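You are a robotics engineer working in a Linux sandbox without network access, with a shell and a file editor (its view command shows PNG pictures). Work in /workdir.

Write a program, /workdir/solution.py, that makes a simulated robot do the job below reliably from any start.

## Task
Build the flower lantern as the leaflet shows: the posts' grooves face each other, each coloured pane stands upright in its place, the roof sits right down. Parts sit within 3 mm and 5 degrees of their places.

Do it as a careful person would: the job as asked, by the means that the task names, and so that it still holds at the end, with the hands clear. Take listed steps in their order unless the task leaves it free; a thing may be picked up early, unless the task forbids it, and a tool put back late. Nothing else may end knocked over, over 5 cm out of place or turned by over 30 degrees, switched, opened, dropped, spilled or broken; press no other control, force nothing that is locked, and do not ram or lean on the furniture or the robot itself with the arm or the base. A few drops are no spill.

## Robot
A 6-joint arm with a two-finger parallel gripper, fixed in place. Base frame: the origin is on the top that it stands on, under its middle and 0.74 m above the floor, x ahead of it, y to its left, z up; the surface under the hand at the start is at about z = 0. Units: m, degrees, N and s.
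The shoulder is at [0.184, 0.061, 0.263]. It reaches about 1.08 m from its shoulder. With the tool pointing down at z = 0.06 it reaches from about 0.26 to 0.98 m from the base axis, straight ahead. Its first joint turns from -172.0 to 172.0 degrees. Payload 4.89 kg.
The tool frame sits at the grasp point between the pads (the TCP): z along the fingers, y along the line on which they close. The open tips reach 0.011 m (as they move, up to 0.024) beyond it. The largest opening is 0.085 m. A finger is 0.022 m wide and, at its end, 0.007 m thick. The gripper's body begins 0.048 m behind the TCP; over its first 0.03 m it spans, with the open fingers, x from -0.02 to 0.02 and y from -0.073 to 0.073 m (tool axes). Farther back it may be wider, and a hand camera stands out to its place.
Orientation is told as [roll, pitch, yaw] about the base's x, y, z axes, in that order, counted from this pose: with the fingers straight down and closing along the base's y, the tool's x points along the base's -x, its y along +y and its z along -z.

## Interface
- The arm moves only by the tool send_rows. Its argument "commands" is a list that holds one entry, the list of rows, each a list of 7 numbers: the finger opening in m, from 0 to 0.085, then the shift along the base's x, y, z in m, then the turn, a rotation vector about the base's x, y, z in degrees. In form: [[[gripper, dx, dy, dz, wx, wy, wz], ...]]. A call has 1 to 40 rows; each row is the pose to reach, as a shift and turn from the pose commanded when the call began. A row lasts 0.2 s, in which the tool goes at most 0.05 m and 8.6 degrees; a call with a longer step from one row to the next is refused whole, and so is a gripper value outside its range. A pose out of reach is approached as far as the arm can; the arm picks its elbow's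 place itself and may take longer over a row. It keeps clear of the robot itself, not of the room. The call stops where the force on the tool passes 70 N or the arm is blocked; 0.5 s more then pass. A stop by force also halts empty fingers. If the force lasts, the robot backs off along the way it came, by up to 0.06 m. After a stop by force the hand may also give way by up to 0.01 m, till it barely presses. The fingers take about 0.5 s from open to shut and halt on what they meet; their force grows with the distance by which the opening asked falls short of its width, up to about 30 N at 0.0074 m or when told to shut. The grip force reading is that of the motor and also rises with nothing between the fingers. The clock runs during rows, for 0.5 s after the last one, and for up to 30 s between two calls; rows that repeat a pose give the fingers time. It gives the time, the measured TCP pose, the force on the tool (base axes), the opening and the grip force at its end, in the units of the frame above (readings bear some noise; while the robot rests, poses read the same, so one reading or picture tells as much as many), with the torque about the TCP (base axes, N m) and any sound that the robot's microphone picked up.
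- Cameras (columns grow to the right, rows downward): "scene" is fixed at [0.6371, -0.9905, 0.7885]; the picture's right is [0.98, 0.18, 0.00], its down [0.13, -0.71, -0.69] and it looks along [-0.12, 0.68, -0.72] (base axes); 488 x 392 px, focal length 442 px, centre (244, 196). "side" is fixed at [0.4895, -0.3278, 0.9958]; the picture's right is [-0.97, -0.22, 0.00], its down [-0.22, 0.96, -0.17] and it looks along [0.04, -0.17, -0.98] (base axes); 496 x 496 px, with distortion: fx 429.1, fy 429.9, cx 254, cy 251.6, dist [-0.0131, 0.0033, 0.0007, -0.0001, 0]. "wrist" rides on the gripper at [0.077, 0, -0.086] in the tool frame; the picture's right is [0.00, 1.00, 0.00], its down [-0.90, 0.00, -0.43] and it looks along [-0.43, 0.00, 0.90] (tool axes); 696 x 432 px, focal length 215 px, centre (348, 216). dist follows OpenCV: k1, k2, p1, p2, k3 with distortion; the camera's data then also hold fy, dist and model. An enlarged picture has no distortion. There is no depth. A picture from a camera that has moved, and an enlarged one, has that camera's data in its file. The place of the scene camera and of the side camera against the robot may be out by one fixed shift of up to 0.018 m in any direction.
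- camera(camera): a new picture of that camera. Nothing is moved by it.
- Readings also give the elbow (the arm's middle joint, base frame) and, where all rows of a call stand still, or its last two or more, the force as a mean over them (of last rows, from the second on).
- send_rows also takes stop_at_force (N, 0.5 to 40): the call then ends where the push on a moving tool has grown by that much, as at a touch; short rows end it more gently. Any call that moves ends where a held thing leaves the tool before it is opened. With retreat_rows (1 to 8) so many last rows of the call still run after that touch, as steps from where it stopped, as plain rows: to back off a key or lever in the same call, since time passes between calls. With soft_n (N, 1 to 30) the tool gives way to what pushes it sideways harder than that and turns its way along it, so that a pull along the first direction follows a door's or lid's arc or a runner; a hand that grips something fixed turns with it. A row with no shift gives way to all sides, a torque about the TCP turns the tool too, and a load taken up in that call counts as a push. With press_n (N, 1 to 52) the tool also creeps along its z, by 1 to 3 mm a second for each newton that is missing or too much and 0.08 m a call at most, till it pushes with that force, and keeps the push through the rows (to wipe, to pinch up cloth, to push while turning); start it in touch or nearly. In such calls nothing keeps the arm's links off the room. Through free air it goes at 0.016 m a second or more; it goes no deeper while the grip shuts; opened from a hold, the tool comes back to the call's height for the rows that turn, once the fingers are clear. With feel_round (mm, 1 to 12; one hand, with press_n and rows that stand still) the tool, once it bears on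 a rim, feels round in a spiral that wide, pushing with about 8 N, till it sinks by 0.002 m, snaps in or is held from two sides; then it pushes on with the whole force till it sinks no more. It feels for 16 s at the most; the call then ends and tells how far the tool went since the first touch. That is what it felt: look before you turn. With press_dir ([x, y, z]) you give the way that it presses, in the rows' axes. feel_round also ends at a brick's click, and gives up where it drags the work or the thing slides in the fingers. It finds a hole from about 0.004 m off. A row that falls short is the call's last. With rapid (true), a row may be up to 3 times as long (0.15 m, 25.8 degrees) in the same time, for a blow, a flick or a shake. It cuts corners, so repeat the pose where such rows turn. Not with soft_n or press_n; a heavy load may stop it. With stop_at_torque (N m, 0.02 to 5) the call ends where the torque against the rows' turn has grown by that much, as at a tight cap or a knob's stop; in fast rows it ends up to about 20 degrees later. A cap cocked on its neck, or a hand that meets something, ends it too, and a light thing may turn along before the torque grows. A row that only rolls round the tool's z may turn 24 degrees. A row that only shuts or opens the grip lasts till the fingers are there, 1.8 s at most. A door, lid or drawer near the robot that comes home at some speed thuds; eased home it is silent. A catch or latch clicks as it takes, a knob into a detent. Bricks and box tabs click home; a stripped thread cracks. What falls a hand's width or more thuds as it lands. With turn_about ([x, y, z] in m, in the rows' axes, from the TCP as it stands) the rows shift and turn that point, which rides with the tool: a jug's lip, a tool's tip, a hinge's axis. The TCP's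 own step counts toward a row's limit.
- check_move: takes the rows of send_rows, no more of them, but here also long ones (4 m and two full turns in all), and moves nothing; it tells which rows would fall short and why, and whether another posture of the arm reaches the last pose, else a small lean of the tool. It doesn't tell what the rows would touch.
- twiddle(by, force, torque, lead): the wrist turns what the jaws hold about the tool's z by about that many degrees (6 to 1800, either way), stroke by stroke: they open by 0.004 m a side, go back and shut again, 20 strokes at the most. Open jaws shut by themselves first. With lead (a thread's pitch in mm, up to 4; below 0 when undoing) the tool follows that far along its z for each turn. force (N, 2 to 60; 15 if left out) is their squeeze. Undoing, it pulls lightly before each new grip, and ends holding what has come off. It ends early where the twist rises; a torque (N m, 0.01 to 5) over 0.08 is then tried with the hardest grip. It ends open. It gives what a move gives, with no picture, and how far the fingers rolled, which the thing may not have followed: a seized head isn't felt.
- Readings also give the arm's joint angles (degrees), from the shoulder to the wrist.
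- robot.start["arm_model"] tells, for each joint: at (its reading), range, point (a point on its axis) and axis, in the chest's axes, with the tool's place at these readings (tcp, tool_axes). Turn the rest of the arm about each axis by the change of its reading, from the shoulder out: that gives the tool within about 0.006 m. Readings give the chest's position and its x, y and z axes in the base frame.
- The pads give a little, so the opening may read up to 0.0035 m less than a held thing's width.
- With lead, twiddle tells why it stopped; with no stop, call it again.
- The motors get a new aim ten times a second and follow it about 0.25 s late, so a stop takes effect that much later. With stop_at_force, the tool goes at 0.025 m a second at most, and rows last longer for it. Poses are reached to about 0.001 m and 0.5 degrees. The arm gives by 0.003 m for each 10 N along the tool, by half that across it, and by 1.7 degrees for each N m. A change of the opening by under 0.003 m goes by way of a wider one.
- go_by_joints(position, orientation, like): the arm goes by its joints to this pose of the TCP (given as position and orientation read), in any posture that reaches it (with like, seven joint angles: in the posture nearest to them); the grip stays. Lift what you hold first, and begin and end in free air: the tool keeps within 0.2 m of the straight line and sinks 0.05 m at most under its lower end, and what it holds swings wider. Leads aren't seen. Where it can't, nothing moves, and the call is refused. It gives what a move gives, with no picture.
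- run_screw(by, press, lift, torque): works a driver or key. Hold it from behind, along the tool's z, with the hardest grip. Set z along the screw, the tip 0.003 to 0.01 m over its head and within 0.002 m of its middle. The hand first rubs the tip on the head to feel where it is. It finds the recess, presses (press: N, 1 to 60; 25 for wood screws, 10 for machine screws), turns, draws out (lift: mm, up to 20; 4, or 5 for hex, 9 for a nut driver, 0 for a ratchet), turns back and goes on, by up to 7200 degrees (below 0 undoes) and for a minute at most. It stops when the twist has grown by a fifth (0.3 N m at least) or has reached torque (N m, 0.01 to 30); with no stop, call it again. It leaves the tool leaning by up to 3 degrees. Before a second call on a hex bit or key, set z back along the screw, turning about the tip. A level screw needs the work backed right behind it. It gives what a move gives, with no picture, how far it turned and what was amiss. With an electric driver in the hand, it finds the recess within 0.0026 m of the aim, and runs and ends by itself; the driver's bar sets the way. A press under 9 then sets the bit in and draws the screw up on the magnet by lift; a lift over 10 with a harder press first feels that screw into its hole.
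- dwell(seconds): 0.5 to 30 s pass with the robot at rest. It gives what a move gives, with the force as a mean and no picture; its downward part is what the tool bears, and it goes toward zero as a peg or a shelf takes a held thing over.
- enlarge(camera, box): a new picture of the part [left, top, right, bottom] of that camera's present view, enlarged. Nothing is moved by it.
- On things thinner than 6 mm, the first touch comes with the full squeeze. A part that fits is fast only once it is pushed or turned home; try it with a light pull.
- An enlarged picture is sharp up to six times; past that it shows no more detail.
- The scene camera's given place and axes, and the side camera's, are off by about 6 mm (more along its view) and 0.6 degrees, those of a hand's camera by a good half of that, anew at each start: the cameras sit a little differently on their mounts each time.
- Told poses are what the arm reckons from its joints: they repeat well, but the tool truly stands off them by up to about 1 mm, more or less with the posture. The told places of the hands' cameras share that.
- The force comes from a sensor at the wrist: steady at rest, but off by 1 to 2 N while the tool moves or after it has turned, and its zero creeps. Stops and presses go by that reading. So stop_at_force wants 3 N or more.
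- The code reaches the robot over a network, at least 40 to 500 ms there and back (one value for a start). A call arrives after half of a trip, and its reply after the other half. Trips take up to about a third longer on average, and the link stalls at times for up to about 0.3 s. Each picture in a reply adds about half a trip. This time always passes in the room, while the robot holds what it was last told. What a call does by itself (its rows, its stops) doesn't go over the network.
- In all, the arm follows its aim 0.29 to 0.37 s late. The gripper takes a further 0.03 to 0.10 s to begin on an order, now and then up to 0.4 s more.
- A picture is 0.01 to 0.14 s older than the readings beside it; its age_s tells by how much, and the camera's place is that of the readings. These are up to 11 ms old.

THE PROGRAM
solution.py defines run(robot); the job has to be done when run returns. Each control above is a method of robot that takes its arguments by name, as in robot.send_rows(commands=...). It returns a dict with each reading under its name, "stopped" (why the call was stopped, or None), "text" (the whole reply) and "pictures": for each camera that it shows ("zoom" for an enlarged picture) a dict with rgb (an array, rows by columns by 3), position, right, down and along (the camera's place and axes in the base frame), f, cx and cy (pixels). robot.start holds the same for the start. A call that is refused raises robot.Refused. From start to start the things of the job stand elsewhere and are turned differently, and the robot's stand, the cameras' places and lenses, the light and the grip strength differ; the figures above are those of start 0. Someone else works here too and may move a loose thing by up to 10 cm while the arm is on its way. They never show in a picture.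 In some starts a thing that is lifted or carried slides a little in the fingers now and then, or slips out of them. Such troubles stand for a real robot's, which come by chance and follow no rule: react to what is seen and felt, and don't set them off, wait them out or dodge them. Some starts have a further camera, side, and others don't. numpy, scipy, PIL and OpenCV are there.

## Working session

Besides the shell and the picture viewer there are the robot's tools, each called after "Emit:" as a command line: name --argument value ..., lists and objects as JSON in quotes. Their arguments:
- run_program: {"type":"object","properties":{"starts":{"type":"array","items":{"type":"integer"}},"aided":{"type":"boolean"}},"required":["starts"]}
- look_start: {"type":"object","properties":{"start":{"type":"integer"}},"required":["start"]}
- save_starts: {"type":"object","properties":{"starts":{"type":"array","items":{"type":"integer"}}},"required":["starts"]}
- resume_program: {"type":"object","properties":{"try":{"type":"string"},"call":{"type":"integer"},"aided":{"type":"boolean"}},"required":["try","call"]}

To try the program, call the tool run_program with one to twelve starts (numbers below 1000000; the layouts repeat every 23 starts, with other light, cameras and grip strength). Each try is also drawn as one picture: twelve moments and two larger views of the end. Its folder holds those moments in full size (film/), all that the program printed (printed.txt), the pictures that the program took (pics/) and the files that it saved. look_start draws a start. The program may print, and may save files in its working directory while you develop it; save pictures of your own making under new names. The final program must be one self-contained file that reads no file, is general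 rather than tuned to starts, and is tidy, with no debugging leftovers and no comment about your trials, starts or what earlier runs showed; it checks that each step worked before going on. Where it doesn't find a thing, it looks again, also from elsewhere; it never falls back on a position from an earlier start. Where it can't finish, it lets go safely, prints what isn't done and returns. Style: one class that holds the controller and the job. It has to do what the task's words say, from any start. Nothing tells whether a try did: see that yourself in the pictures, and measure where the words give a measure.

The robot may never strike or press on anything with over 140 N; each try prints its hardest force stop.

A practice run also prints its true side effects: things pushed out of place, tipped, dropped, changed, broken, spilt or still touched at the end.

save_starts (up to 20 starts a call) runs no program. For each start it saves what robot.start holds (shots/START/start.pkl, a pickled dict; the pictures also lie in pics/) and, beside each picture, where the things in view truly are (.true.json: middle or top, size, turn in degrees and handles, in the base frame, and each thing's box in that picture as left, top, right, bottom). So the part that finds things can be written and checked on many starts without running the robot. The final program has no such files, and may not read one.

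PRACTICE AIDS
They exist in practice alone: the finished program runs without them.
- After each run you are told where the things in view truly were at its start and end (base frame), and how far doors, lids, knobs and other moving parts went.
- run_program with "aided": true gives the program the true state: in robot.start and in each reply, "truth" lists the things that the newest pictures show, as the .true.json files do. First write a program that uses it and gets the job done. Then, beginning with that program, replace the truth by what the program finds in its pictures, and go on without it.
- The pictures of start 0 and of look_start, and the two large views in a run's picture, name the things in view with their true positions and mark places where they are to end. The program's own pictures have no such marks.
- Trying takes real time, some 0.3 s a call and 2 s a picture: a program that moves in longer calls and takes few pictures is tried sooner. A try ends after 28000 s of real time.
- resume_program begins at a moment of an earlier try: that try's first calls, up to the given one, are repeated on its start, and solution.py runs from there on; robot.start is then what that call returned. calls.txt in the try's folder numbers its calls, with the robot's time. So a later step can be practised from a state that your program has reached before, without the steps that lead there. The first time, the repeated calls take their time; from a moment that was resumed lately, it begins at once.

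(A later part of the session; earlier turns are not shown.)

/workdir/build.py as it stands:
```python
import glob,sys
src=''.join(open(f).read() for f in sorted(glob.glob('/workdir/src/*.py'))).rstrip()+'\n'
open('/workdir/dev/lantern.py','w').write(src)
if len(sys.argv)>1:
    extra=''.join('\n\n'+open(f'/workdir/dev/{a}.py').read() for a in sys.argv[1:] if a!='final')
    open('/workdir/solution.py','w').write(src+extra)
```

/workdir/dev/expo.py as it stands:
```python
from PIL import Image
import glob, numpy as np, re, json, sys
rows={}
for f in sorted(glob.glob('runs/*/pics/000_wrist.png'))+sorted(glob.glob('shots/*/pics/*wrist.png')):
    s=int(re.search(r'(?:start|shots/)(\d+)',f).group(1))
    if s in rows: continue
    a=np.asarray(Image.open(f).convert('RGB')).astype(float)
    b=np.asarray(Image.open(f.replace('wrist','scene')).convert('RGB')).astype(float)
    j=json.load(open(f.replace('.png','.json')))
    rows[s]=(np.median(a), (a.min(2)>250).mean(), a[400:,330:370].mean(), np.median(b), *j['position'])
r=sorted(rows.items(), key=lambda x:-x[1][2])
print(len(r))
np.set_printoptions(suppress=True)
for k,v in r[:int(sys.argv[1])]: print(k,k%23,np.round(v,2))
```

Emit:
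save_starts --starts '[2100,2101,2102,2103,2104,2105,2106,2107,2108,2109,2110,2111,2112,2113,2114,2115,2116,2117,2118,2119]'

```text
shots/2100: start.pkl, pics/000_scene.true.json, pics/000_wrist.true.json, pics/000_side.true.json
shots/2101: start.pkl, pics/000_scene.true.json, pics/000_wrist.true.json, pics/000_side.true.json
shots/2102: start.pkl, pics/000_scene.true.json, pics/000_wrist.true.json, pics/000_side.true.json
shots/2103: start.pkl, pics/000_scene.true.json, pics/000_wrist.true.json, pics/000_side.true.json
shots/2104: start.pkl, pics/000_scene.true.json, pics/000_wrist.true.json, pics/000_side.true.json
shots/2105: start.pkl, pics/000_scene.true.json, pics/000_wrist.true.json, pics/000_side.true.json
shots/2106: start.pkl, pics/000_scene.true.json, pics/000_wrist.true.json, pics/000_side.true.json
shots/2107: start.pkl, pics/000_scene.true.json, pics/000_wrist.true.json, pics/000_side.true.json
shots/2108: start.pkl, pics/000_scene.true.json, pics/000_wrist.true.json, pics/000_side.true.json
shots/2109: start.pkl, pics/000_scene.true.json, pics/000_wrist.true.json, pics/000_side.true.json
shots/2110: start.pkl, pics/000_scene.true.json, pics/000_wrist.true.json, pics/000_side.true.json
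shots/2111: start.pkl, pics/000_scene.true.json, pics/000_wrist.true.json, pics/000_side.true.json
shots/2112: start.pkl, pics/000_scene.true.json, pics/000_wrist.true.json, pics/000_side.true.json
shots/2113: start.pkl, pics/000_scene.true.json, pics/000_wrist.true.json, pics/000_side.true.json
shots/2114: start.pkl, pics/000_scene.true.json, pics/000_wrist.true.json, pics/000_side.true.json
shots/2115: start.pkl, pics/000_scene.true.json, pics/000_wrist.true.json, pics/000_side.true.json
shots/2116: start.pkl, pics/000_scene.true.json, pics/000_wrist.true.json, pics/000_side.true.json
shots/2117: start.pkl, pics/000_scene.true.json, pics/000_wrist.true.json, pics/000_side.true.json
shots/2118: start.pkl, pics/000_scene.true.json, pics/000_wrist.true.json, pics/000_side.true.json
shots/2119: start.pkl, pics/000_scene.true.json, pics/000_wrist.true.json, pics/000_side.true.json
```

Emit:
run_program --starts '[38]'

```text
start 38: the program ran to its end; ended at 469 s after 306 calls; force stops 0; side effects: none; picture: runs/046_start38/film.png
truly, at the start (base frame, m): lantern post middle [0.3, -0.358, 0.08], turned 45.0 degrees; lantern post middle [0.342, -0.4, 0.08], turned -45.0 degrees; lantern post middle [0.346, -0.312, 0.08], turned -135.0 degrees; lantern post middle [0.388, -0.354, 0.08], turned 135.0 degrees; pink flower pane middle [0.682, -0.598, 0.067], turned -45.0 degrees; yellow flower pane middle [0.604, -0.676, 0.067], turned -45.0 degrees; green flower pane middle [0.721, -0.559, 0.067], turned -45.0 degrees; blue flower pane middle [0.643, -0.637, 0.067], turned -45.0 degrees; battery candle middle [0.684, -0.716, 0.033], turned 168.0 degrees; lantern roof middle [0.482, -0.31, 0.038], turned -45.0 degrees; lantern leaflet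 middle [0.722, -0.269, 0.133], turned -45.0 degrees; lantern base middle [0.491, -0.499, 0.029], turned -45.0 degrees; lantern work board middle [0.53, -0.46, 0.017], turned -45.0 degrees
truly, at the end (base frame, m): lantern post middle [0.491, -0.56, 0.095], turned 45.0 degrees; lantern post middle [0.43, -0.499, 0.095], turned -45.0 degrees; lantern post middle [0.491, -0.439, 0.095], turned -135.0 degrees; lantern post middle [0.551, -0.499, 0.095], turned 135.0 degrees; pink flower pane middle [0.46, -0.529, 0.098], turned -45.0 degrees; yellow flower pane middle [0.522, -0.53, 0.098], turned -135.0 degrees; green flower pane middle [0.521, -0.469, 0.098], turned -45.0 degrees; blue flower pane middle [0.461, -0.468, 0.098], turned -135.0 degrees; battery candle middle [0.491, -0.499, 0.067], turned 168.0 degrees; lantern roof middle [0.491, -0.5, 0.182], turned -45.0 degrees; lantern base middle [0.491, -0.499, 0.029], turned -45.0 degrees; lantern work board middle [0.53, -0.46, 0.017], turned -45.0 degrees; lantern leaflet middle [0.722, -0.269, 0.133], turned -45.0 degrees
The lantern is built.
```

```bash
cd /workdir; python dev/expo.py 10; sed -i 's/-x\[1\]\[2\]/-x[1][int(sys.argv[2]) if len(sys.argv)>2 else 2]/' dev/expo.py; python dev/expo.py 6 0; python dev/expo.py 1000 0 | tail -4; df -h /workdir | tail -1
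```

```text
312
406 15 [254.     0.61 138.16 116.     0.06  -0.44   0.38]
2072 2 [143.     0.01  51.28 129.    -0.03  -0.57   0.44]
2035 11 [132.     0.    50.28 142.     0.1   -0.43   0.39]
38 15 [190.     0.06  48.97 134.     0.4   -0.28   0.44]
395 4 [145.     0.01  48.06 142.     0.22  -0.57   0.4 ]
2013 12 [159.     0.    47.85 129.     0.26  -0.51   0.35]
339 17 [127.     0.01  46.19 120.     0.08  -0.4    0.41]
20011 1 [159.     0.02  45.75 129.     0.26  -0.42   0.36]
61 15 [150.     0.    45.59 121.     0.15  -0.57   0.34]
2076 6 [117.     0.    45.16 135.     0.08  -0.57   0.44]
312
406 15 [254.     0.61 138.16 116.     0.06  -0.44   0.38]
38 15 [190.     0.06  48.97 134.     0.4   -0.28   0.44]
2060 13 [170.     0.06  40.39 146.     0.45  -0.11   0.36]
2037 13 [164.     0.02  34.24 131.     0.48  -0.22   0.39]
20011 1 [159.     0.02  45.75 129.     0.26  -0.42   0.36]
2013 12 [159.     0.    47.85 129.     0.26  -0.51   0.35]
30013 21 [106.     0.    34.22 134.     0.06  -0.44   0.35]
331 9 [102.     0.    28.48 134.     0.01  -0.46   0.43]
1015 3 [102.     0.    18.64 141.     0.48  -0.15   0.39]
2046 22 [102.     0.    29.21 123.     0.03  -0.43   0.38]
/dev/vda        252G   15G   67G  18% /
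```

```bash
cd /workdir && cat dev/drops.py dev/dA.py dev/dB.py; cat dev/stats.py | cut -c1-220; cat dev/pics.py; grep -l "slipped" runs/*/printed.txt runs/*/log.txt 2>/dev/null | sed 's/\/[a-z]*.txt//' | sort -u | while read d; do if ! grep -q DROPS $d/solution.py; then echo $d $(cat $d/printed.txt $d/log.txt 2>/dev/null| grep slipped | sort -u | cut -c1-30); fi; done
```

```text
# ---- practice only: drops parts on purpose at a random moment of the carry
def dropper(job):
    rng=np.random.default_rng(int(abs(sum(job.robot.start['position']))*1e4)+SEED)
    send0,put0,work0=job.send,job.put,job.work_on
    st=Record(armed=False)
    def put(part,plan):
        st.armed=part.kind in DROP and not getattr(part,'dropped',False) and rng.random()<DROP[part.kind]
        part.dropped=True
        return put0(part,plan)
    def send(poses,**o):
        if st.armed and job.held:
            st.armed=False;k=rng.integers(1,min(len(poses),30)+1);part=job.held
            P=np.concatenate([poses,[poses[-1]]*3])[:k+2]
            rows=np.c_[np.r_[np.zeros(k),[job.width+.012]*2],P[:,:3,3]-job.aim[:3,3],turn_between(job.aim,P)]
            job.read(job.robot.send_rows(commands=[rows.tolist()]));job.aim=P[-1]
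            print('#%d DROP'%job.robot.n,part.name,k,len(poses),pstr(inverse(job.board.pose)@part.pose))
            part.lost,job.held=True,None
            raise RuntimeError('dropped')
        return send0(poses,**o)
    def work(part):
        try:
            if part.tries>7: raise LookupError('too many tries')
            work0(part)
        except LookupError as e:
            print('SKIP',part.name,e);job.withdraw();job.parts=without(job.parts,part)
            if part.kind=='post': job.parts=[p for p in job.parts if p.kind not in('pane',)]
    job.send,job.put,job.work_on=send,put,work
SETUP.append(dropper)
DROP=dict(candle=1,post=1,roof=1);SEED=0
DROP=dict(pane=1);SEED=0
"""one line per run: per put the number of checks, the slide; least scores"""
import sys,glob,re
for d in sorted(glob.glob('/workdir/runs/%s*'%sys.argv[1])):
    L=open(d+'/log.txt').read().split('\n');out=[];n=0;base=1;still=1;sits=1;rec=1;g0=0;g=0;msgs=[]
    for l in L:
        w=l.split()
        f=[float(x) for x in re.findall(r'-?\d+\.\d*',l)]
        if len(w)<2: continue
        if w[1]=='pick': n=0;g0=f[3]
        elif w[1]=='check_hold':
            if n==0: base=min(base,f[0])
            n+=1;g=f[4]
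        elif w[1]=='put': out.append('%s%d%s'%(w[2][0],n,'(%d)'%(g0-g) if abs(g0-g)>4 else ''))
        elif w[1]=='still_there': still=min(still,f[6])
        elif w[1]=='sits_right': sits=min(sits,max(f[:2])) if 'True' in l else sits; out+=['!'+w[2][0]]*('False' in l)
        elif w[1]=='recognise' and 'True' in l: rec=min(rec,max(f[6:]))
        elif l[0] not in '# ' and w[0]!='cpu': out.append('<%s>'%l[:34])
    print(d[-6:].strip('start'),'base %.2f still %.2f sits %.2f rec %.2f'%(base,still,sits,rec),' '.join(out))
"""pics.py RUN n1 n2 ... -> /tmp/a.png"""
import sys;sys.path.insert(0,'/workdir/dev')
from show import *
from replay import *
import glob
d=sys.argv[1]
if not d.startswith('runs'): d=sorted(glob.glob('/workdir/runs/*start'+d))[-1]
c=calls(d)
ns=[int(a) for a in sys.argv[2:]]
ims=[]
for n in ns:
    while not c[n][2]['pictures']: n-=1
    im=list(c[n][2]['pictures'].values())[0]['rgb'].copy(); cv2.putText(im,str(n),(5,25),0,.8,(255,0,0),2); ims.append(im)
sheet(ims,'/tmp/a.png',2 if len(ims)<=4 else 3,1 if len(ims)<=4 else .66)
runs/010_start287 post: it slipped out of the fi
runs/013_start314 blue pane: it slipped out of t
runs/014_start323 post: it slipped out of the fi
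runs/016_start323 pink pane: it slipped out of t roof: it slipped out of the fi yellow pane: it slipped out of
runs/022_start335 roof: it slipped out of the fi
runs/026_start343 slipped out of the fingers post: it slipped out of the fi
runs/026_start347 green pane: it slipped out of
runs/027_start347 green pane: it slipped out of
runs/028_start353 blue pane: it slipped out of t
runs/028_start364 roof: it slipped out of the fi
runs/029_start374 roof: it slipped out of the fi
runs/032_start388 post: it slipped out of the fi
runs/033_start40031 roof: it slipped out of the fi
runs/035_start395 post: it slipped out of the fi
```

```bash
cd /workdir && python build.py harness dB drops
```

```text
(no output)
```

Emit:
run_program --starts '[2000,2001,2002,2003,2004,2005,2006,2007]'

```text
start 2000: the program ran to its end; ended at 908 s after 508 calls; force stops 0; side effects: none; picture: runs/047_start2000/film.png
truly, at the start (base frame, m): lantern post middle [0.335, -0.393, 0.08], turned 45.0 degrees; lantern post middle [0.378, -0.436, 0.08], turned -45.0 degrees; lantern post middle [0.381, -0.347, 0.08], turned -135.0 degrees; lantern post middle [0.424, -0.39, 0.08], turned 135.0 degrees; pink flower pane middle [0.717, -0.634, 0.067], turned -45.0 degrees; yellow flower pane middle [0.639, -0.711, 0.067], turned -45.0 degrees; green flower pane middle [0.756, -0.595, 0.067], turned -45.0 degrees; blue flower pane middle [0.678, -0.672, 0.067], turned -45.0 degrees; battery candle middle [0.682, -0.542, 0.033], turned -29.0 degrees; lantern roof middle [0.517, -0.346, 0.038], turned -45.0 degrees; lantern leaflet middle [0.745, -0.289, 0.133], turned -46.0 degrees
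truly, at the end (base frame, m): lantern post middle [0.526, -0.595, 0.095], turned 44.0 degrees; lantern post middle [0.465, -0.534, 0.095], turned -45.0 degrees; lantern post middle [0.526, -0.474, 0.095], turned -135.0 degrees; lantern post middle [0.587, -0.535, 0.095], turned 135.0 degrees; pink flower pane middle [0.495, -0.564, 0.098], turned -45.0 degrees; yellow flower pane middle [0.556, -0.565, 0.098], turned 45.0 degrees; green flower pane middle [0.765, -0.547, 0.026], turned -135.0 degrees; blue flower pane middle [0.496, -0.504, 0.098], turned -135.0 degrees; battery candle middle [0.526, -0.535, 0.067], turned -30.0 degrees; lantern roof middle [0.526, -0.535, 0.182], turned -45.0 degrees; lantern base middle [0.526, -0.535, 0.029], turned -45.0 degrees; lantern work board middle [0.565, -0.496, 0.017], turned -45.0 degrees
re is no way to move the green pane
blue pane: dropped
yellow pane: dropped
pink pane: dropped
roof: it slipped out of the fingers
The lantern is built.
cpu 56

start 2001: the program ran to its end; ended at 1108 s after 649 calls; force stops 0; side effects: none; picture: runs/047_start2001/film.png
truly, at the start (base frame, m): lantern post middle [0.371, -0.287, 0.08], turned 45.0 degrees; lantern post middle [0.413, -0.33, 0.08], turned -45.0 degrees; lantern post middle [0.416, -0.241, 0.08], turned -135.0 degrees; lantern post middle [0.459, -0.284, 0.08], turned 135.0 degrees; pink flower pane middle [0.752, -0.528, 0.067], turned -45.0 degrees; yellow flower pane middle [0.675, -0.605, 0.067], turned -45.0 degrees; green flower pane middle [0.791, -0.489, 0.067], turned -45.0 degrees; blue flower pane middle [0.713, -0.566, 0.067], turned -45.0 degrees; battery candle middle [0.517, -0.609, 0.024], turned 115.0 degrees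; lantern roof middle [0.552, -0.24, 0.038], turned -45.0 degrees
truly, at the end (base frame, m): lantern post middle [0.561, -0.49, 0.095], turned 45.0 degrees; lantern post middle [0.5, -0.429, 0.095], turned -45.0 degrees; lantern post middle [0.561, -0.368, 0.095], turned -135.0 degrees; lantern post middle [0.622, -0.429, 0.095], turned 135.0 degrees; pink flower pane middle [0.531, -0.459, 0.098], turned -45.0 degrees; yellow flower pane middle [0.591, -0.459, 0.098], turned -135.0 degrees; green flower pane middle [0.64, -0.371, 0.027], turned -135.0 degrees; blue flower pane middle [0.531, -0.398, 0.098], turned -135.0 degrees; battery candle middle [0.561, -0.429, 0.067], turned 114.0 degrees; lantern roof middle [0.561, -0.429, 0.182], turned -45.0 degrees; lantern base middle [0.561, -0.429, 0.029], turned -45.0 degrees; lantern work board middle [0.6, -0.39, 0.017], turned -45.0 degrees; lantern leaflet middle [0.856, -0.251, 0.133], turned -45.0 degrees
ropped
blue pane: it does not go into its place
yellow pane: dropped
yellow pane: it slipped out of the fingers
pink pane: dropped
The lantern is built.
cpu 65

start 2002: the program ran to its end; ended at 1027 s after 547 calls; force stops 0; side effects: none; picture: runs/047_start2002/film.png
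truly, at the start (base frame, m): lantern post middle [0.264, -0.393, 0.08], turned 45.0 degrees; lantern post middle [0.307, -0.436, 0.08], turned -45.0 degrees; lantern post middle [0.31, -0.347, 0.08], turned -135.0 degrees; lantern post middle [0.353, -0.39, 0.08], turned 135.0 degrees; pink flower pane middle [0.646, -0.634, 0.067], turned -45.0 degrees; yellow flower pane middle [0.568, -0.711, 0.067], turned -45.0 degrees; green flower pane middle [0.685, -0.595, 0.067], turned -45.0 degrees; blue flower pane middle [0.607, -0.672, 0.067], turned -45.0 degrees; battery candle middle [0.384, -0.726, 0.024], turned 63.0 degrees; lantern roof middle [0.446, -0.346, 0.038], turned -45.0 degrees
truly, at the end (base frame, m): lantern post middle [0.458, -0.596, 0.095], turned 41.0 degrees; lantern post middle [0.401, -0.532, 0.095], turned -49.0 degrees; lantern post middle [0.466, -0.475, 0.095], turned -139.0 degrees; lantern post middle [0.522, -0.54, 0.095], turned 131.0 degrees; pink flower pane middle [0.429, -0.564, 0.098], turned -49.0 degrees; yellow flower pane middle [0.491, -0.568, 0.098], turned -139.0 degrees; green flower pane middle [0.494, -0.508, 0.098], turned 131.0 degrees; blue flower pane middle [0.434, -0.503, 0.098], turned -139.0 degrees; battery candle middle [0.462, -0.537, 0.067], turned 59.0 degrees; lantern roof middle [0.462, -0.536, 0.182], turned -49.0 degrees; lantern base middle [0.462, -0.536, 0.029], turned -49.0 degrees; lantern work board middle [0.494, -0.496, 0.017], turned -45.0 degrees; lantern leaflet middle [0.683, -0.304, 0.133], turned -46.0 degrees
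solution.py:1336: UserWarning: Gimbal lock detected. Setting third angle to zero since it is not possible to uniquely determine all angles.
  try: text=say(s,r,*a)
green pane: dropped
blue pane: dropped
yellow pane: dropped
pink pane: dropped
The lantern is built.
cpu 56

start 2003: the program ran to its end; ended at 836 s after 462 calls; force stops 0; side effects: none; picture: runs/047_start2003/film.png
truly, at the start (base frame, m): lantern post middle [0.264, -0.393, 0.08], turned 45.0 degrees; lantern post middle [0.307, -0.436, 0.08], turned -45.0 degrees; lantern post middle [0.31, -0.347, 0.08], turned -135.0 degrees; lantern post middle [0.353, -0.39, 0.08], turned 135.0 degrees; pink flower pane middle [0.646, -0.634, 0.067], turned -45.0 degrees; yellow flower pane middle [0.568, -0.711, 0.067], turned -45.0 degrees; green flower pane middle [0.685, -0.595, 0.067], turned -45.0 degrees; blue flower pane middle [0.607, -0.672, 0.067], turned -45.0 degrees; battery candle middle [0.62, -0.476, 0.033], turned -87.0 degrees; lantern roof middle [0.446, -0.346, 0.038], turned -45.0 degrees; lantern base middle [0.455, -0.535, 0.029], turned -45.0 degrees
truly, at the end (base frame, m): lantern post middle [0.455, -0.596, 0.095], turned 45.0 degrees; lantern post middle [0.394, -0.535, 0.095], turned -45.0 degrees; lantern post middle [0.455, -0.474, 0.095], turned -135.0 degrees; lantern post middle [0.516, -0.534, 0.095], turned 135.0 degrees; pink flower pane middle [0.424, -0.565, 0.098], turned -45.0 degrees; yellow flower pane middle [0.486, -0.565, 0.098], turned -135.0 degrees; green flower pane middle [0.486, -0.504, 0.098], turned -45.0 degrees; blue flower pane middle [0.425, -0.505, 0.098], turned -135.0 degrees; battery candle middle [0.455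, -0.535, 0.067], turned -90.0 degrees; lantern roof middle [0.455, -0.535, 0.182], turned -45.0 degrees; lantern base middle [0.455, -0.535, 0.029], turned -45.0 degrees; lantern work board middle [0.494, -0.496, 0.017], turned -45.0 degrees; lantern leaflet middle [0.715, -0.324, 0.133], turned -47.0 degrees
green pane: dropped
blue pane: dropped
blue pane: it slipped out of the fingers
yellow pane: dropped
pink pane: dropped
The lantern is built.
cpu 45

start 2004: the program ran to its end; ended at 1553 s after 1069 calls; force stops 1, the hardest at 70 N; side effects: none; picture: runs/047_start2004/film.png
truly, at the start (base frame, m): lantern post middle [0.3, -0.358, 0.08], turned 45.0 degrees; lantern post middle [0.342, -0.4, 0.08], turned -45.0 degrees; lantern post middle [0.346, -0.312, 0.08], turned -135.0 degrees; lantern post middle [0.388, -0.354, 0.08], turned 135.0 degrees; pink flower pane middle [0.682, -0.598, 0.067], turned -45.0 degrees; yellow flower pane middle [0.604, -0.676, 0.067], turned -45.0 degrees; green flower pane middle [0.721, -0.559, 0.067], turned -45.0 degrees; blue flower pane middle [0.643, -0.637, 0.067], turned -45.0 degrees; battery candle middle [0.534, -0.663, 0.033], turned -76.0 degrees; lantern roof middle [0.482, -0.31, 0.038], turned -45.0 degrees; lantern base middle [0.491, -0.499, 0.029], turned -45.0 degrees; lantern work board middle [0.53, -0.46, 0.017], turned -45.0 degrees; lantern leaflet middle [0.742, -0.274, 0.133], turned -44.0 degrees
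truly, at the end (base frame, m): lantern post middle [0.491, -0.56, 0.095], turned 45.0 degrees; lantern post middle [0.43, -0.499, 0.095], turned -45.0 degrees; lantern post middle [0.491, -0.439, 0.095], turned -135.0 degrees; lantern post middle [0.551, -0.499, 0.095], turned 135.0 degrees; pink flower pane middle [0.683, -0.598, 0.067], turned -45.0 degrees; yellow flower pane middle [0.662, -0.618, 0.077], turned 135.0 degrees; green flower pane middle [0.521, -0.469, 0.098], turned -45.0 degrees; blue flower pane middle [0.423, -0.415, 0.011], turned 135.0 degrees; battery candle middle [0.49, -0.499, 0.067], turned -76.0 degrees; lantern roof middle [0.491, -0.5, 0.182], turned -45.0 degrees; lantern base middle [0.491, -0.499, 0.029], turned -45.0 degrees; lantern work board middle [0.53, -0.46, 0.017], turned -45.0 degrees
 something
pink pane: the hand met something
pink pane: the hand met something
SKIP pink pane the pink pane is nowhere to be seen
The lantern is built.
cpu 118

start 2005: the program ran to its end; ended at 795 s after 453 calls; force stops 0; side effects: none; picture: runs/047_start2005/film.png
truly, at the start (base frame, m): lantern post middle [0.335, -0.322, 0.08], turned 45.0 degrees; lantern post middle [0.378, -0.365, 0.08], turned -45.0 degrees; lantern post middle [0.381, -0.276, 0.08], turned -135.0 degrees; lantern post middle [0.424, -0.319, 0.08], turned 135.0 degrees; pink flower pane middle [0.717, -0.563, 0.067], turned -45.0 degrees; yellow flower pane middle [0.639, -0.641, 0.067], turned -45.0 degrees; green flower pane middle [0.756, -0.524, 0.067], turned -45.0 degrees; blue flower pane middle [0.678, -0.602, 0.067], turned -45.0 degrees; battery candle middle [0.414, -0.626, 0.024], turned -138.0 degrees; lantern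 roof middle [0.517, -0.275, 0.038], turned -45.0 degrees; lantern leaflet middle [0.754, -0.214, 0.133], turned -46.0 degrees
truly, at the end (base frame, m): lantern post middle [0.526, -0.524, 0.095], turned 45.0 degrees; lantern post middle [0.466, -0.464, 0.095], turned -45.0 degrees; lantern post middle [0.526, -0.403, 0.095], turned -135.0 degrees; lantern post middle [0.587, -0.464, 0.095], turned 135.0 degrees; pink flower pane middle [0.496, -0.493, 0.098], turned -45.0 degrees; yellow flower pane middle [0.557, -0.494, 0.098], turned -135.0 degrees; green flower pane middle [0.557, -0.433, 0.098], turned -45.0 degrees; blue flower pane middle [0.496, -0.433, 0.098], turned 45.0 degrees; battery candle middle [0.527, -0.463, 0.067], turned -138.0 degrees; lantern roof middle [0.527, -0.463, 0.182], turned -45.0 degrees; lantern base middle [0.526, -0.464, 0.029], turned -45.0 degrees; lantern work board middle [0.565, -0.425, 0.017], turned -45.0 degrees
solution.py:1336: UserWarning: Gimbal lock detected. Setting third angle to zero since it is not possible to uniquely determine all angles.
  try: text=say(s,r,*a)
green pane: dropped
blue pane: dropped
yellow pane: dropped
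pink pane: dropped
The lantern is built.
cpu 43

start 2006: the program ran to its end; ended at 722 s after 454 calls; force stops 0; side effects: none; picture: runs/047_start2006/film.png
truly, at the start (base frame, m): lantern post middle [0.3, -0.358, 0.08], turned 45.0 degrees; lantern post middle [0.342, -0.4, 0.08], turned -45.0 degrees; lantern post middle [0.346, -0.312, 0.08], turned -135.0 degrees; lantern post middle [0.388, -0.354, 0.08], turned 135.0 degrees; pink flower pane middle [0.682, -0.598, 0.067], turned -45.0 degrees; yellow flower pane middle [0.604, -0.676, 0.067], turned -45.0 degrees; green flower pane middle [0.721, -0.559, 0.067], turned -45.0 degrees; blue flower pane middle [0.643, -0.637, 0.067], turned -45.0 degrees; battery candle middle [0.347, -0.71, 0.024], turned -130.0 degrees; lantern roof middle [0.482, -0.31, 0.038], turned -45.0 degrees; lantern base middle [0.491, -0.499, 0.029], turned -45.0 degrees; lantern work board middle [0.53, -0.46, 0.017], turned -45.0 degrees
truly, at the end (base frame, m): lantern post middle [0.491, -0.56, 0.095], turned 45.0 degrees; lantern post middle [0.43, -0.5, 0.095], turned -45.0 degrees; lantern post middle [0.491, -0.439, 0.095], turned -135.0 degrees; lantern post middle [0.551, -0.499, 0.095], turned 135.0 degrees; pink flower pane middle [0.46, -0.53, 0.098], turned -45.0 degrees; yellow flower pane middle [0.521, -0.529, 0.098], turned -135.0 degrees; green flower pane middle [0.521, -0.469, 0.098], turned -45.0 degrees; blue flower pane middle [0.461, -0.469, 0.098], turned -135.0 degrees; battery candle middle [0.491, -0.499, 0.067], turned -131.0 degrees; lantern roof middle [0.491, -0.499, 0.182], turned -45.0 degrees; lantern base middle [0.491, -0.499, 0.029], turned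 -45.0 degrees; lantern work board middle [0.529, -0.46, 0.017], turned -45.0 degrees
green pane: dropped
blue pane: dropped
yellow pane: dropped
pink pane: dropped
The lantern is built.
cpu 50

start 2007: the program ran to its end; ended at 719 s after 396 calls; force stops 0; side effects: none; picture: runs/047_start2007/film.png
truly, at the start (base frame, m): lantern post middle [0.371, -0.287, 0.08], turned 45.0 degrees; lantern post middle [0.413, -0.33, 0.08], turned -45.0 degrees; lantern post middle [0.416, -0.241, 0.08], turned -135.0 degrees; lantern post middle [0.459, -0.284, 0.08], turned 135.0 degrees; pink flower pane middle [0.752, -0.528, 0.067], turned -45.0 degrees; yellow flower pane middle [0.675, -0.605, 0.067], turned -45.0 degrees; green flower pane middle [0.791, -0.489, 0.067], turned -45.0 degrees; blue flower pane middle [0.713, -0.566, 0.067], turned -45.0 degrees; battery candle middle [0.787, -0.617, 0.033], turned 0.0 degrees; lantern roof middle [0.552, -0.24, 0.038], turned -45.0 degrees; lantern base middle [0.561, -0.429, 0.029], turned -45.0 degrees; lantern work board middle [0.6, -0.39, 0.017], turned -45.0 degrees
truly, at the end (base frame, m): lantern post middle [0.561, -0.489, 0.095], turned 45.0 degrees; lantern post middle [0.501, -0.429, 0.095], turned -45.0 degrees; lantern post middle [0.561, -0.368, 0.095], turned -135.0 degrees; lantern post middle [0.622, -0.428, 0.095], turned 135.0 degrees; pink flower pane middle [0.531, -0.459, 0.098], turned -44.0 degrees; yellow flower pane middle [0.592, -0.459, 0.098], turned -135.0 degrees; green flower pane middle [0.592, -0.398, 0.098], turned -45.0 degrees; blue flower pane middle [0.531, -0.398, 0.098], turned -135.0 degrees; battery candle middle [0.562, -0.43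, 0.067], turned 0.0 degrees; lantern roof middle [0.562, -0.429, 0.182], turned -45.0 degrees; lantern base middle [0.561, -0.429, 0.029], turned -45.0 degrees; lantern work board middle [0.6, -0.39, 0.017], turned -45.0 degrees
green pane: dropped
blue pane: dropped
yellow pane: dropped
pink pane: dropped
The lantern is built.
cpu 39
```

```bash
cd /workdir && cp dev/final_035.py solution.py; for d in runs/047*; do echo $d; grep -E "DROP|SKIP|^[a-z]| drag |sits_right .*pane" $d/log.txt | grep -v ": dropped" | cut -c1-90; done
```

```text
runs/047_start2000
#174 DROP green pane 8 14 [ 58.8  10.1 260.6] [-0.  -1.9 -0.1]
#194 drag green pane [185.2  49.2 104. ] [-51.6  89.9 -52.8] 
#219 drag green pane [175.7  84.4  23.3] [90.  0. 91.] 
SKIP green pane there is no way to move the green pane
#249 DROP blue pane 17 21 [-44.  -54.4 250.9] [  0.1  -0.2 -90. ]
#296 sits_right blue pane True [0.79 0.41] off [-0.  -0.1  0.2] [  -0.     0.  -179.8] bas
#305 DROP yellow pane 12 21 [101.3 -70.9 250.7] [  1.4  -0.4 -57.9]
#325 drag yellow pane [103.2 -47.   29.9] [ 69.    0.1 -89.9] 
#398 sits_right yellow pane True [0.75 0.17] off [0.  0.1 0.4] [  -0.    0. -180.] base [ 
#407 DROP pink pane 2 14 [208.5   8.8 227. ] [-0.  -4.6  0.3]
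#450 sits_right pink pane True [0.88 0.88] off [ 0.  -0.6  0.4] [  -0.    -0.  -179.8] bas
roof: it slipped out of the fingers
cpu 56
runs/047_start2001
#174 DROP green pane 7 14 [ 88.7  21.4 260.4] [ 0.4 -1.4  0.1]
SKIP green pane there is no way to move the green pane
#200 DROP blue pane 6 19 [142.2 -47.6 259.9] [  0.1  -0.  -22.4]
blue pane: it does not go into its place
#399 sits_right blue pane True [0.61 0.27] off [ 0.  -0.5  0.5] [ -0.    0.  179.9] base [
#408 DROP yellow pane 9 20 [129.2 -78.8 261.3] [  0.1   0.4 -41.6]
yellow pane: it slipped out of the fingers
#488 drag yellow pane [123.5 -70.8  27.8] [-106.7   -5.1   72.7] 
#560 sits_right yellow pane True [0.77 0.12] off [-0.  -0.6  0.5] [ 0.  -0.  -0.1] base [ 
#569 DROP pink pane 8 14 [ 58.4 -67.  260.5] [ 0.4 -0.2 -0.2]
#615 sits_right pink pane True [0.57 0.15] off [-0.  -0.  -0.8] [ 0.  -0.   0.5] base [ -0
cpu 65
runs/047_start2002
#174 DROP green pane 11 14 [ -0.5 -12.1 256.5] [-0.2  0.  -0.1]
#287 sits_right green pane False [0.09 0.12] off [ 0.1  0.4 60.9] [   0.    -0.  -179.4] b
#293 sits_right green pane False [0.09 0.15] off [ 0.1 -0.  58.5] [  -0.     0.  -177.5] b
#344 sits_right green pane True [0.75 0.17] off [ 0.   0.  -0.1] [ 0. -0.  0.] base [  4.8
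#353 DROP blue pane 4 20 [185.  -46.2 261.1] [ 0.1  0.  -7.5]
#396 sits_right blue pane True [0.77 0.77] off [-0.  -0.4  1. ] [ 0.   0.  -0.2] base [  4
#405 DROP yellow pane 3 20 [ 205.7 -101.1  260.4] [-0.5 -1.7 -0.2]
#462 sits_right yellow pane True [0.83 0.33] off [-0.   0.1  0.8] [  -0.     0.  -179.8] b
#471 DROP pink pane 4 14 [175.2  -5.1 260.9] [ 0.2 -0.1 -0.8]
#514 sits_right pink pane True [0.74 0.73] off [ 0.  -0.2 -0. ] [ 0. -0. -0.] base [  5.  
cpu 56
runs/047_start2003
#174 DROP green pane 2 14 [204.3  65.2 227. ] [-0.1 -0.1  0.2]
#217 sits_right green pane True [0.66 0.67] off [0.  0.1 0.2] [ 0.  -0.   0.2] base [ -0.2
#226 DROP blue pane 8 19 [101.2 -49.1 260.6] [  0.2   0.  -37.3]
blue pane: it slipped out of the fingers
#325 sits_right blue pane True [0.74 0.13] off [ 0.  -0.3  0.6] [  0.   -0.  179.8] base [
#334 DROP yellow pane 1 20 [204.7 -99.9 193.1] [-0.2 -1.   0.1]
#377 sits_right yellow pane True [0.83 0.83] off [-0.  -0.3  0.6] [ 0. -0. -0.] base [ -0.
#386 DROP pink pane 1 14 [204.3  10.3 193.1] [ 0.2  0.1 -0. ]
#429 sits_right pink pane True [0.7 0.7] off [-0.   0.4 -0.2] [  -0.    -0.  -179.9] base 
cpu 45
runs/047_start2004
#174 DROP green pane 14 14 [ -0.8 -11.9 255.9] [-0.3 -0.1  0.2]
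#199 DROP blue pane 15 19 [-43.9 -55.1 260.2] [ -0.2   0.2 -90.1]
#220 drag blue pane [-112.3  -28.9   20.2] [-75.5   0.4   2.1] 
#231 drag blue pane [-107.5 -148.8   11.2] [-75.1   0.1   3.4] 
#256 drag blue pane [-116.   -37.1   18.8] [-74.9   0.1   3.3] 
#267 drag blue pane [-109.4  -70.2   17.5] [-76.7  -0.2   3.7] 
#292 drag blue pane [-110.2  -61.7   18.8] [-76.5  -0.1   3.9] 
#302 drag blue pane [-132.4  -89.3   17.9] [103.7  -0.4   5.3] 
SKIP blue pane too many tries
#312 DROP yellow pane 17 19 [ 42.4 -54.5 256.5] [  0.4  -0.1 -89.9]
yellow pane: it does not go into its place
yellow pane: it does not go into its place
yellow pane: it does not go into its place
yellow pane: it does not go into its place
yellow pane: it does not go into its place
yellow pane: it does not go into its place
SKIP yellow pane too many tries
pink pane: the hand met something
pink pane: the hand met something
pink pane: the hand met something
pink pane: the hand met something
SKIP pink pane the pink pane is nowhere to be seen
cpu 118
runs/047_start2005
#174 DROP green pane 2 14 [205.6  65.  226.4] [ 0.1 -0.9  0.1]
#217 sits_right green pane True [0.57 0.57] off [-0.   0.4 -0.2] [ 0.  -0.   0.1] base [ -
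#226 DROP blue pane 6 20 [147.  -47.2 261. ] [ -0.    0.  -20.8]
#273 sits_right blue pane True [0.73 0.1 ] off [-0.   0.1  0.9] [0. 0. 0.] base [ -0.1 -54
#282 DROP yellow pane 2 20 [204.4 -99.3 226.3] [-0.4 -0.2 -0. ]
#325 sits_right yellow pane True [0.84 0.84] off [0.  0.2 0.1] [ 0.  -0.   0.1] base [  0.
#334 DROP pink pane 9 14 [ 28.8 -82.9 260.3] [-0.3  0.   0.1]
#380 sits_right pink pane False [0.07 0.65] off [ 0.  -0.3 24.8] [  0.   -0.  179.4] base 
#386 sits_right pink pane False [0.19 0.59] off [ 0.  -0.4 24.8] [  0.   0. 179.] base [ -
#419 sits_right pink pane True [0.82 0.82] off [ 0.  -0.4  1.3] [ -0.  -0. 180.] base [ -0
cpu 43
runs/047_start2006
#204 DROP green pane 9 14 [ 28.3  -0.4 260.2] [-0.  -0.1 -0. ]
#250 sits_right green pane True [0.7  0.19] off [-0.  -0.3  0.4] [ -0.   0. 180.] base [ -
#259 DROP blue pane 4 19 [184.  -45.7 261. ] [-0.2 -0.  -7.6]
#302 sits_right blue pane True [0.76 0.75] off [ 0.  -0.7  0.3] [ -0.   -0.  179.9] base [
#311 DROP yellow pane 6 19 [163.4 -89.  261.2] [ -0.2   0.2 -22.7]
#368 sits_right yellow pane True [0.71 0.13] off [-0.  -0.5  0.4] [ -0.    0.  179.7] base
#377 DROP pink pane 3 14 [204.3  10.1 260.5] [-0.   0.2 -0.4]
#420 sits_right pink pane True [0.85 0.85] off [-0.  -0.   0.1] [ -0.   -0.  179.9] base [
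cpu 50
runs/047_start2007
#174 DROP green pane 14 14 [ -0.3 -11.7 255.9] [-0.1 -0.4 -0.1]
#199 DROP blue pane 17 20 [-43.1 -55.5 256.4] [ -0.2  -0.4 -90.1]
#242 sits_right blue pane True [0.65 0.65] off [-0.   0.1  0.4] [  -0.     0.  -179.9] bas
#251 DROP yellow pane 11 20 [105.4 -72.5 260.8] [  0.3  -0.3 -55.3]
#307 sits_right yellow pane True [0.78 0.14] off [ 0.  -0.   0.1] [ 0.  -0.   0.2] base [ 
#316 DROP pink pane 10 14 [ -0.8 -98.7 261.1] [ 0.4 -0.3  0.1]
#362 sits_right pink pane True [0.53 0.18] off [ 0.   0.3 -0.3] [ 0.  -0.   0.5] base [ -0
cpu 39
```

```bash
cd /workdir && awk '/DROP blue/,/SKIP yellow/' runs/047_start2004/log.txt | cut -c1-190 | head -110
```

```text
#199 DROP blue pane 15 19 [-43.9 -55.1 260.2] [ -0.2   0.2 -90.1]
blue pane: dropped
#209 guesses blue pane 2 [-107.1  -11.    22.8] [104.7   0.    2. ] | [-109.3  -55.1   61.5] [-6.  -4.3 -0.6] 
#215 recognise blue pane True [-107.   -10.7   24.3] [-75.5   0.4   2.1] [0.76] 
#215 plan_drag [-105.7  -49.2   40.3] [ -0.   0. -15.] [ -7.76 -28.98  -0.  ] 
   #218 stopped in row 6: the force on the tool changed by as much a [] [0.421, -0.4211, 0.0409] 356.8
   #219 stopped in row 6: the force on the tool passed its limit at  [] [0.4044, -0.4296, 0.0366] 358.6
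#220 drag blue pane [-112.3  -28.9   20.2] [-75.5   0.4   2.1] 
#226 recognise blue pane True [-107.5  -29.1   17.9] [-75.1   0.1   3.4] [0.5] 
#226 plan_drag [-109.7  -63.    32.8] [ -7.7 -12.9 -14.1] [   0. -120.   -0.] 
   #229 stopped in row 3: the force on the tool changed by as much a [] [0.4084, -0.4271, 0.0377] 380.9
#231 drag blue pane [-107.5 -148.8   11.2] [-75.1   0.1   3.4] 
#237 recognise blue pane False [-105.5 -149.1    9.2] [-75.7   0.    0.1] [0.14] 
#246 guesses blue pane 4 [-108.2   -8.2   23.7] [104.6   0.9   3.6] | [-125.2  -28.1   61.6] [-18.5   4.9 -90.4] 
#252 recognise blue pane True [-108.6   -7.9   24.7] [-74.9   0.1   3.3] [0.75] 
#252 plan_drag [-106.4  -46.2   40.3] [ -0.   0. -15.] [ -7.76 -28.98  -0.  ] 
   #254 stopped in row 14: the force on the tool changed by as much  [] [0.4233, -0.4186, 0.0408] 433.1
#256 drag blue pane [-116.   -37.1   18.8] [-74.9   0.1   3.3] 
#262 recognise blue pane True [-109.   -35.9   17.4] [-76.7  -0.2   3.7] [0.47] 
#262 plan_drag [-110.9  -79.    33.4] [ 14.5  -3.8 -30.5] [   0. -120.   -0.] 
   #265 stopped in row 2: the force on the tool changed by as much a [] [0.3956, -0.4373, 0.0338] 454.2
   #266 stopped in row 8: the force on the tool changed by as much a [] [0.3717, -0.4618, 0.0338] 456.6
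#267 drag blue pane [-109.4  -70.2   17.5] [-76.7  -0.2   3.7] 
#273 recognise blue pane False [-106.1  -69.5   13.8] [103.1   5.7   6.4] [0.33] 
#281 guesses blue pane 2 [-110.2  -15.1   22.4] [103.4   0.5   4.2] | [-128.9    9.8   59.8] [-34.5  23.4 178.5] (3s)
#287 recognise blue pane True [-110.6  -14.7   23.3] [-76.5  -0.1   3.9] [0.72] 
#287 plan_drag [-112.4  -48.8   39.1] [ -7.7 -12.9 -14.1] [   0. -120.   -0.] 
   #290 stopped in row 5: the force on the tool changed by as much a [] [0.4173, -0.4144, 0.0424] 504.1
   #291 stopped in row 10: the force on the tool changed by as much  [] [0.3836, -0.449, 0.0349] 507.1
#292 drag blue pane [-110.2  -61.7   18.8] [-76.5  -0.1   3.9] 
#298 recognise blue pane True [-105.6  -60.8   10.8] [103.7  -0.4   5.3] [0.44] 
#298 plan_drag [-106.5 -103.7   26.5] [ 14.5  -3.8 -30.5] [-84.85 -84.85  -0.  ] 
   #300 stopped in row 14: the force on the tool changed by as much  [] [0.3823, -0.4581, 0.0338] 526.2
   #301 stopped in row 9: the force on the tool changed by as much a [] [0.3428, -0.4597, 0.0339] 528.8
#302 drag blue pane [-132.4  -89.3   17.9] [103.7  -0.4   5.3] 
SKIP blue pane too many tries
#303 plan_move yellow pane cost 0.6 w 0.003 rooms [10. 10.] pick [ -0.  -0. -45.] to base [43.   0.  54.5] [  0.   0. -90.] lean 0 
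#305 still_there yellow pane [ 204.2 -100.6   66. ] [-0.   0.  -0.1] [0.86 0.88] 
#307 still_there yellow pane [ 204.2 -100.5   65.9] [-0.   0.  -0.1] [0.86 0.86] 
#311 pick yellow pane w 0.0027 grip [ -0.   0. -45.] [0. 0. 0.] 
#312 DROP yellow pane 17 19 [ 42.4 -54.5 256.5] [  0.4  -0.1 -89.9]
yellow pane: dropped
#322 guesses yellow pane 2 [  9.6 -50.1 157.9] [85.4  4.6 44.1] | [ -0.2 -58.3 113.7] [ 30.   -7.4 -44.9] (3s)
#328 recognise yellow pane True [  9.4 -49.9 157.9] [-94.7   5.   44.1] [0.79] 
#328 plan_move yellow pane cost 12.7 w 0.078 rooms [10. 10.] pick [-55.   4. -88.] to base [43.   0.  99.5] [ 0.  0. 90.] lean 40 
#330 still_there yellow pane [  9.4 -50.7 157.7] [-94.7   4.7  44.1] [0.89 0.91] 
#332 still_there yellow pane [  9.5 -50.8 157.6] [-94.8   4.6  44.2] [0.88 0.9 ] 
#336 pick yellow pane w 0.0775 grip [ 29.9  -0.  -42.8] [-40.   0.  90.] 
#340 check_hold 0.61 0.96 grip [ 29.7   0.  -46.2] [-37.8  -0.1  89.8] off [  1.   -2.6 111. ] [-2.8 -0.  -0.1] 
#345 check_hold 0.96 0.96 grip [ 29.6   0.  -46.2] [-37.8  -0.2  89.8] off [-1.   1.3 85. ] [-1.  -0.2 -0. ] 
   #347 stopped in row 7: the force on the tool changed by as much a [] [0.5228, -0.5319, 0.2689] 616.1
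#350 check_hold 0.96 0.96 grip [ 29.7   0.  -46.1] [-37.9  -0.2  89.8] off [-1.   0.8 72. ] [-1.1  0.1 -0. ] 
#356 check_hold 0.96 0.96 grip [ 29.8   0.  -46. ] [-37.9  -0.1  89.8] off [ 1.   0.8 84.6] [-1.  0. -0.] 
   #358 stopped in row 6: the force on the tool changed by as much a [] [0.5241, -0.5298, 0.2692] 627.0
#361 check_hold 0.96 0.96 grip [ 29.9   0.  -45.9] [-37.8  -0.1  89.8] off [ 2.   1.1 72.3] [-1.  -0.2 -0. ] 
#367 check_hold 0.96 0.96 grip [ 29.8   0.  -45.9] [-37.9  -0.2  89.7] off [-1.4  1.1 85. ] [-0.9  0.2  0. ] 
   #369 stopped in row 7: the force on the tool changed by as much a [] [0.5228, -0.5319, 0.2687] 638.3
#372 check_hold 0.96 0.96 grip [ 29.8   0.  -45.9] [-37.9  -0.2  89.8] off [-1.   0.7 71.9] [-1.   0.4  0. ] 
#378 check_hold 0.97 0.96 grip [ 29.6   0.  -46. ] [-37.8  -0.1  89.8] off [-1.   2.1 84.6] [-1.  -0.3  0. ] 
   #380 stopped in row 6: the force on the tool changed by as much a [] [0.5221, -0.5309, 0.2692] 649.6
#383 check_hold 0.96 0.96 grip [ 29.8   0.  -45.8] [-37.8  -0.2  89.8] off [-0.2  2.  72.5] [-1.  -0.2  0. ] 
#389 check_hold 0.96 0.96 grip [ 29.6   0.  -45.9] [-37.9  -0.2  89.8] off [ 0.4 -0.1 84.5] [-1.1  0.3  0.1] 
   #391 stopped in row 7: the force on the tool changed by as much a [] [0.5243, -0.5318, 0.2684] 660.9
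#394 check_hold 0.97 0.96 grip [ 29.6   0.  -45.9] [-37.8  -0.2  89.7] off [-0.4 -0.2 71.7] [-1.1  0.6  0.1] 
#400 check_hold 0.96 0.96 grip [ 29.7   0.  -45.7] [-37.9  -0.2  89.8] off [ 1.4  0.6 84.9] [-0.9 -0.3  0.1] 
   #402 stopped in row 7: the force on the tool changed by as much a [] [0.5248, -0.5302, 0.2692] 672.3
#405 check_hold 0.97 0.96 grip [ 29.5   0.  -45.8] [-37.9  -0.2  89.8] off [ 2.5  0.7 72.6] [-1.  -0.6  0. ] 
#411 check_hold 0.97 0.96 grip [ 29.4   0.  -45.9] [-37.8  -0.2  89.8] off [-2.2  1.3 85.3] [-1.1  0.2 -0.3] 
   #413 stopped in row 7: the force on the tool changed by as much a [] [0.5224, -0.5332, 0.2686] 683.6
#416 check_hold 0.97 0.96 grip [ 29.6   0.  -45.7] [-37.8  -0.2  89.8] off [-2.2  0.2 72. ] [-1.1  0.2 -0.4] 
yellow pane: it does not go into its place
#417 plan_move yellow pane cost 3.2 w 0.078 rooms [-1000.    10.] pick [ 27.  27. -45.] to board [205.  -45.   66.5] [0. 0. 0.] lean 40 
#420 check_hold 0.85 0.88 grip [ 29.1   0.  -46. ] [-37.8  -0.1  89.8] off [-0.9  1.  59.9] [0.3 0.1 0.4] 
#424 check_hold 0.84 0.88 grip [ 29.1   0.  -46. ] [-37.8  -0.2  89.8] off [-0.6 -0.5 30.8] [0.3 0.1 0.5] 
   #426 stopped in row 6: the force on the tool changed by as much a [] [0.6398, -0.6416, 0.1405] 701.3
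#428 check_hold 0.87 0.88 grip [ 29.   0. -46.] [-37.8  -0.1  89.8] off [ 0.3 -0.3 19.5] [0.2 0.  0.4] 
#433 check_hold 0.86 0.87 grip [ 28.9   0.  -46.1] [-37.8  -0.2  89.8] off [ 1.4  0.2 31.2] [ 0.3  0.1 -0. ] 
   #435 stopped in row 6: the force on the tool changed by as much a [] [0.6404, -0.6425, 0.1404] 711.2
#437 check_hold 0.87 0.90 grip [ 29.   0. -46.] [-37.8  -0.2  89.7] off [ 1.4 -0.6 19.4] [ 0.3  0.  -0. ] 
#442 check_hold 0.85 0.86 grip [ 29.1   0.  -45.9] [-37.8  -0.2  89.8] off [-2.2  0.  31.2] [-0.1 -0.2 -0.1] 
   #444 stopped in row 6: the force on the tool changed by as much a [] [0.6392, -0.6399, 0.1402] 721.1
#446 check_hold 0.83 0.86 grip [ 29.2   0.  -45.9] [-37.8  -0.2  89.8] off [-0.9 -0.1 19.1] [-0.1 -0.3 -0.1] 
#451 check_hold 0.88 0.85 grip [ 29.1   0.  -45.9] [-37.8  -0.2  89.8] off [ 0.7  1.4 30.8] [-0.1  0.5 -0.1] 
   #453 stopped in row 6: the force on the tool changed by as much a [] [0.642, -0.6409, 0.1406] 730.7
#455 check_hold 0.89 0.87 grip [ 28.9   0.  -46. ] [-37.8  -0.2  89.8] off [ 1.1  1.5 19.6] [-0.1  0.4 -0.1] 
#460 check_hold 0.87 0.86 grip [ 29.2   0.  -45.7] [-37.8  -0.2  89.7] off [-0.3 -2.1 31.4] [-0.1 -0.2 -0.1] 
   #462 stopped in row 6: the force on the tool changed by as much a [] [0.6391, -0.6411, 0.1404] 740.5
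#464 check_hold 0.89 0.86 grip [ 28.7   0.  -46.1] [-37.7  -0.2  89.8] off [-0.2 -0.5 19.5] [-0.1 -0.3 -0.1] 
#469 check_hold 0.83 0.87 grip [ 29.    0.  -45.9] [-37.8  -0.1  89.8] off [ 1.9 -0.8 31.2] [ 0.2  0.1 -0.1] 
   #471 stopped in row 6: the force on the tool changed by as much a [] [0.6418, -0.643, 0.1404] 750.4
#473 check_hold 0.87 0.88 grip [ 29.1   0.  -45.8] [-37.8  -0.2  89.8] off [ 2.8 -0.3 19.5] [ 0.2  0.  -0.1] 
#478 check_hold 0.86 0.85 grip [ 29.1   0.  -45.8] [-37.8  -0.2  89.7] off [-2.2 -0.2 30.8] [-0.1  0.3  0.2] 
   #480 stopped in row 6: the force on the tool changed by as much a [] [0.6389, -0.6401, 0.1405] 760.0
#482 check_hold 0.86 0.86 grip [ 28.9   0.  -45.9] [-37.8  -0.2  89.7] off [-1.5 -0.3 19.6] [-0.1  0.2  0.2] 
yellow pane: it does not go into its place
#483 plan_move yellow pane cost 2.3 w 0.078 rooms [10. 10.] pick [  29.  -28. -135.] to board [205.  -45.   66.5] [0. 0. 0.] lean 40 
#486 check_hold 0.85 0.88 grip [ 29.1   0.  -45.8] [-37.8  -0.2  89.7] off [-0.8  0.3 59.8] [ 0.2 -0.1  0.2] 
#490 check_hold 0.85 0.87 grip [ 29.    0.  -45.8] [-37.8  -0.1  89.8] off [ 0.1 -0.2 31. ] [ 0.2 -0.1  0.2] 
   #492 stopped in row 6: the force on the tool changed by as much a [] [0.6399, -0.6411, 0.1404] 772.2
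#494 check_hold 0.86 0.88 grip [ 28.7   0.  -45.9] [-37.8  -0.1  89.8] off [ 0.2  0.2 19.6] [ 0.2 -0.1  0.2] 
#499 check_hold 0.85 0.86 grip [ 28.9   0.  -45.8] [-37.8  -0.2  89.8] off [ 1.  -0.7 30.4] [-0.2  0.3 -0.3] 
   #501 stopped in row 7: the force on the tool changed by as much a [] [0.6418, -0.6421, 0.1405] 781.9
#503 check_hold 0.89 0.88 grip [ 28.9   0.  -45.8] [-37.8  -0.2  89.8] off [ 2.   0.2 19.7] [-0.2  0.2 -0.3] 
#508 check_hold 0.84 0.84 grip [ 28.8   0.  -45.8] [-37.8  -0.2  89.8] off [-1.2 -0.4 31.1] [ 0.2 -0.1  0.1] 
   #510 stopped in row 7: the force on the tool changed by as much a [] [0.639, -0.6405, 0.1404] 792.0
#512 check_hold 0.87 0.89 grip [ 29.    0.  -45.7] [-37.8  -0.2  89.8] off [-0.8 -0.4 19.6] [ 0.2 -0.1  0.2] 
#517 check_hold 0.87 0.86 grip [ 28.9   0.  -45.7] [-37.8  -0.2  89.7] off [-0.3  2.  30.6] [-0.2  0.3  0.1] 
   #519 stopped in row 6: the force on the tool changed by as much a [] [0.6415, -0.6408, 0.1403] 801.8
#521 check_hold 0.89 0.87 grip [ 28.8   0.  -45.8] [-37.8  -0.2  89.7] off [ 0.9  1.  19.5] [-0.2  0.1  0.1] 
#526 check_hold 0.85 0.87 grip [ 29.1   0.  -45.6] [-37.8  -0.2  89.7] off [ 0.3 -1.5 31.3] [ 0.1  0.  -0.2] 
```

```bash
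cd /workdir && python dev/pics.py runs/047_start2004 348 349 427 428
```

```text
(no output)
```

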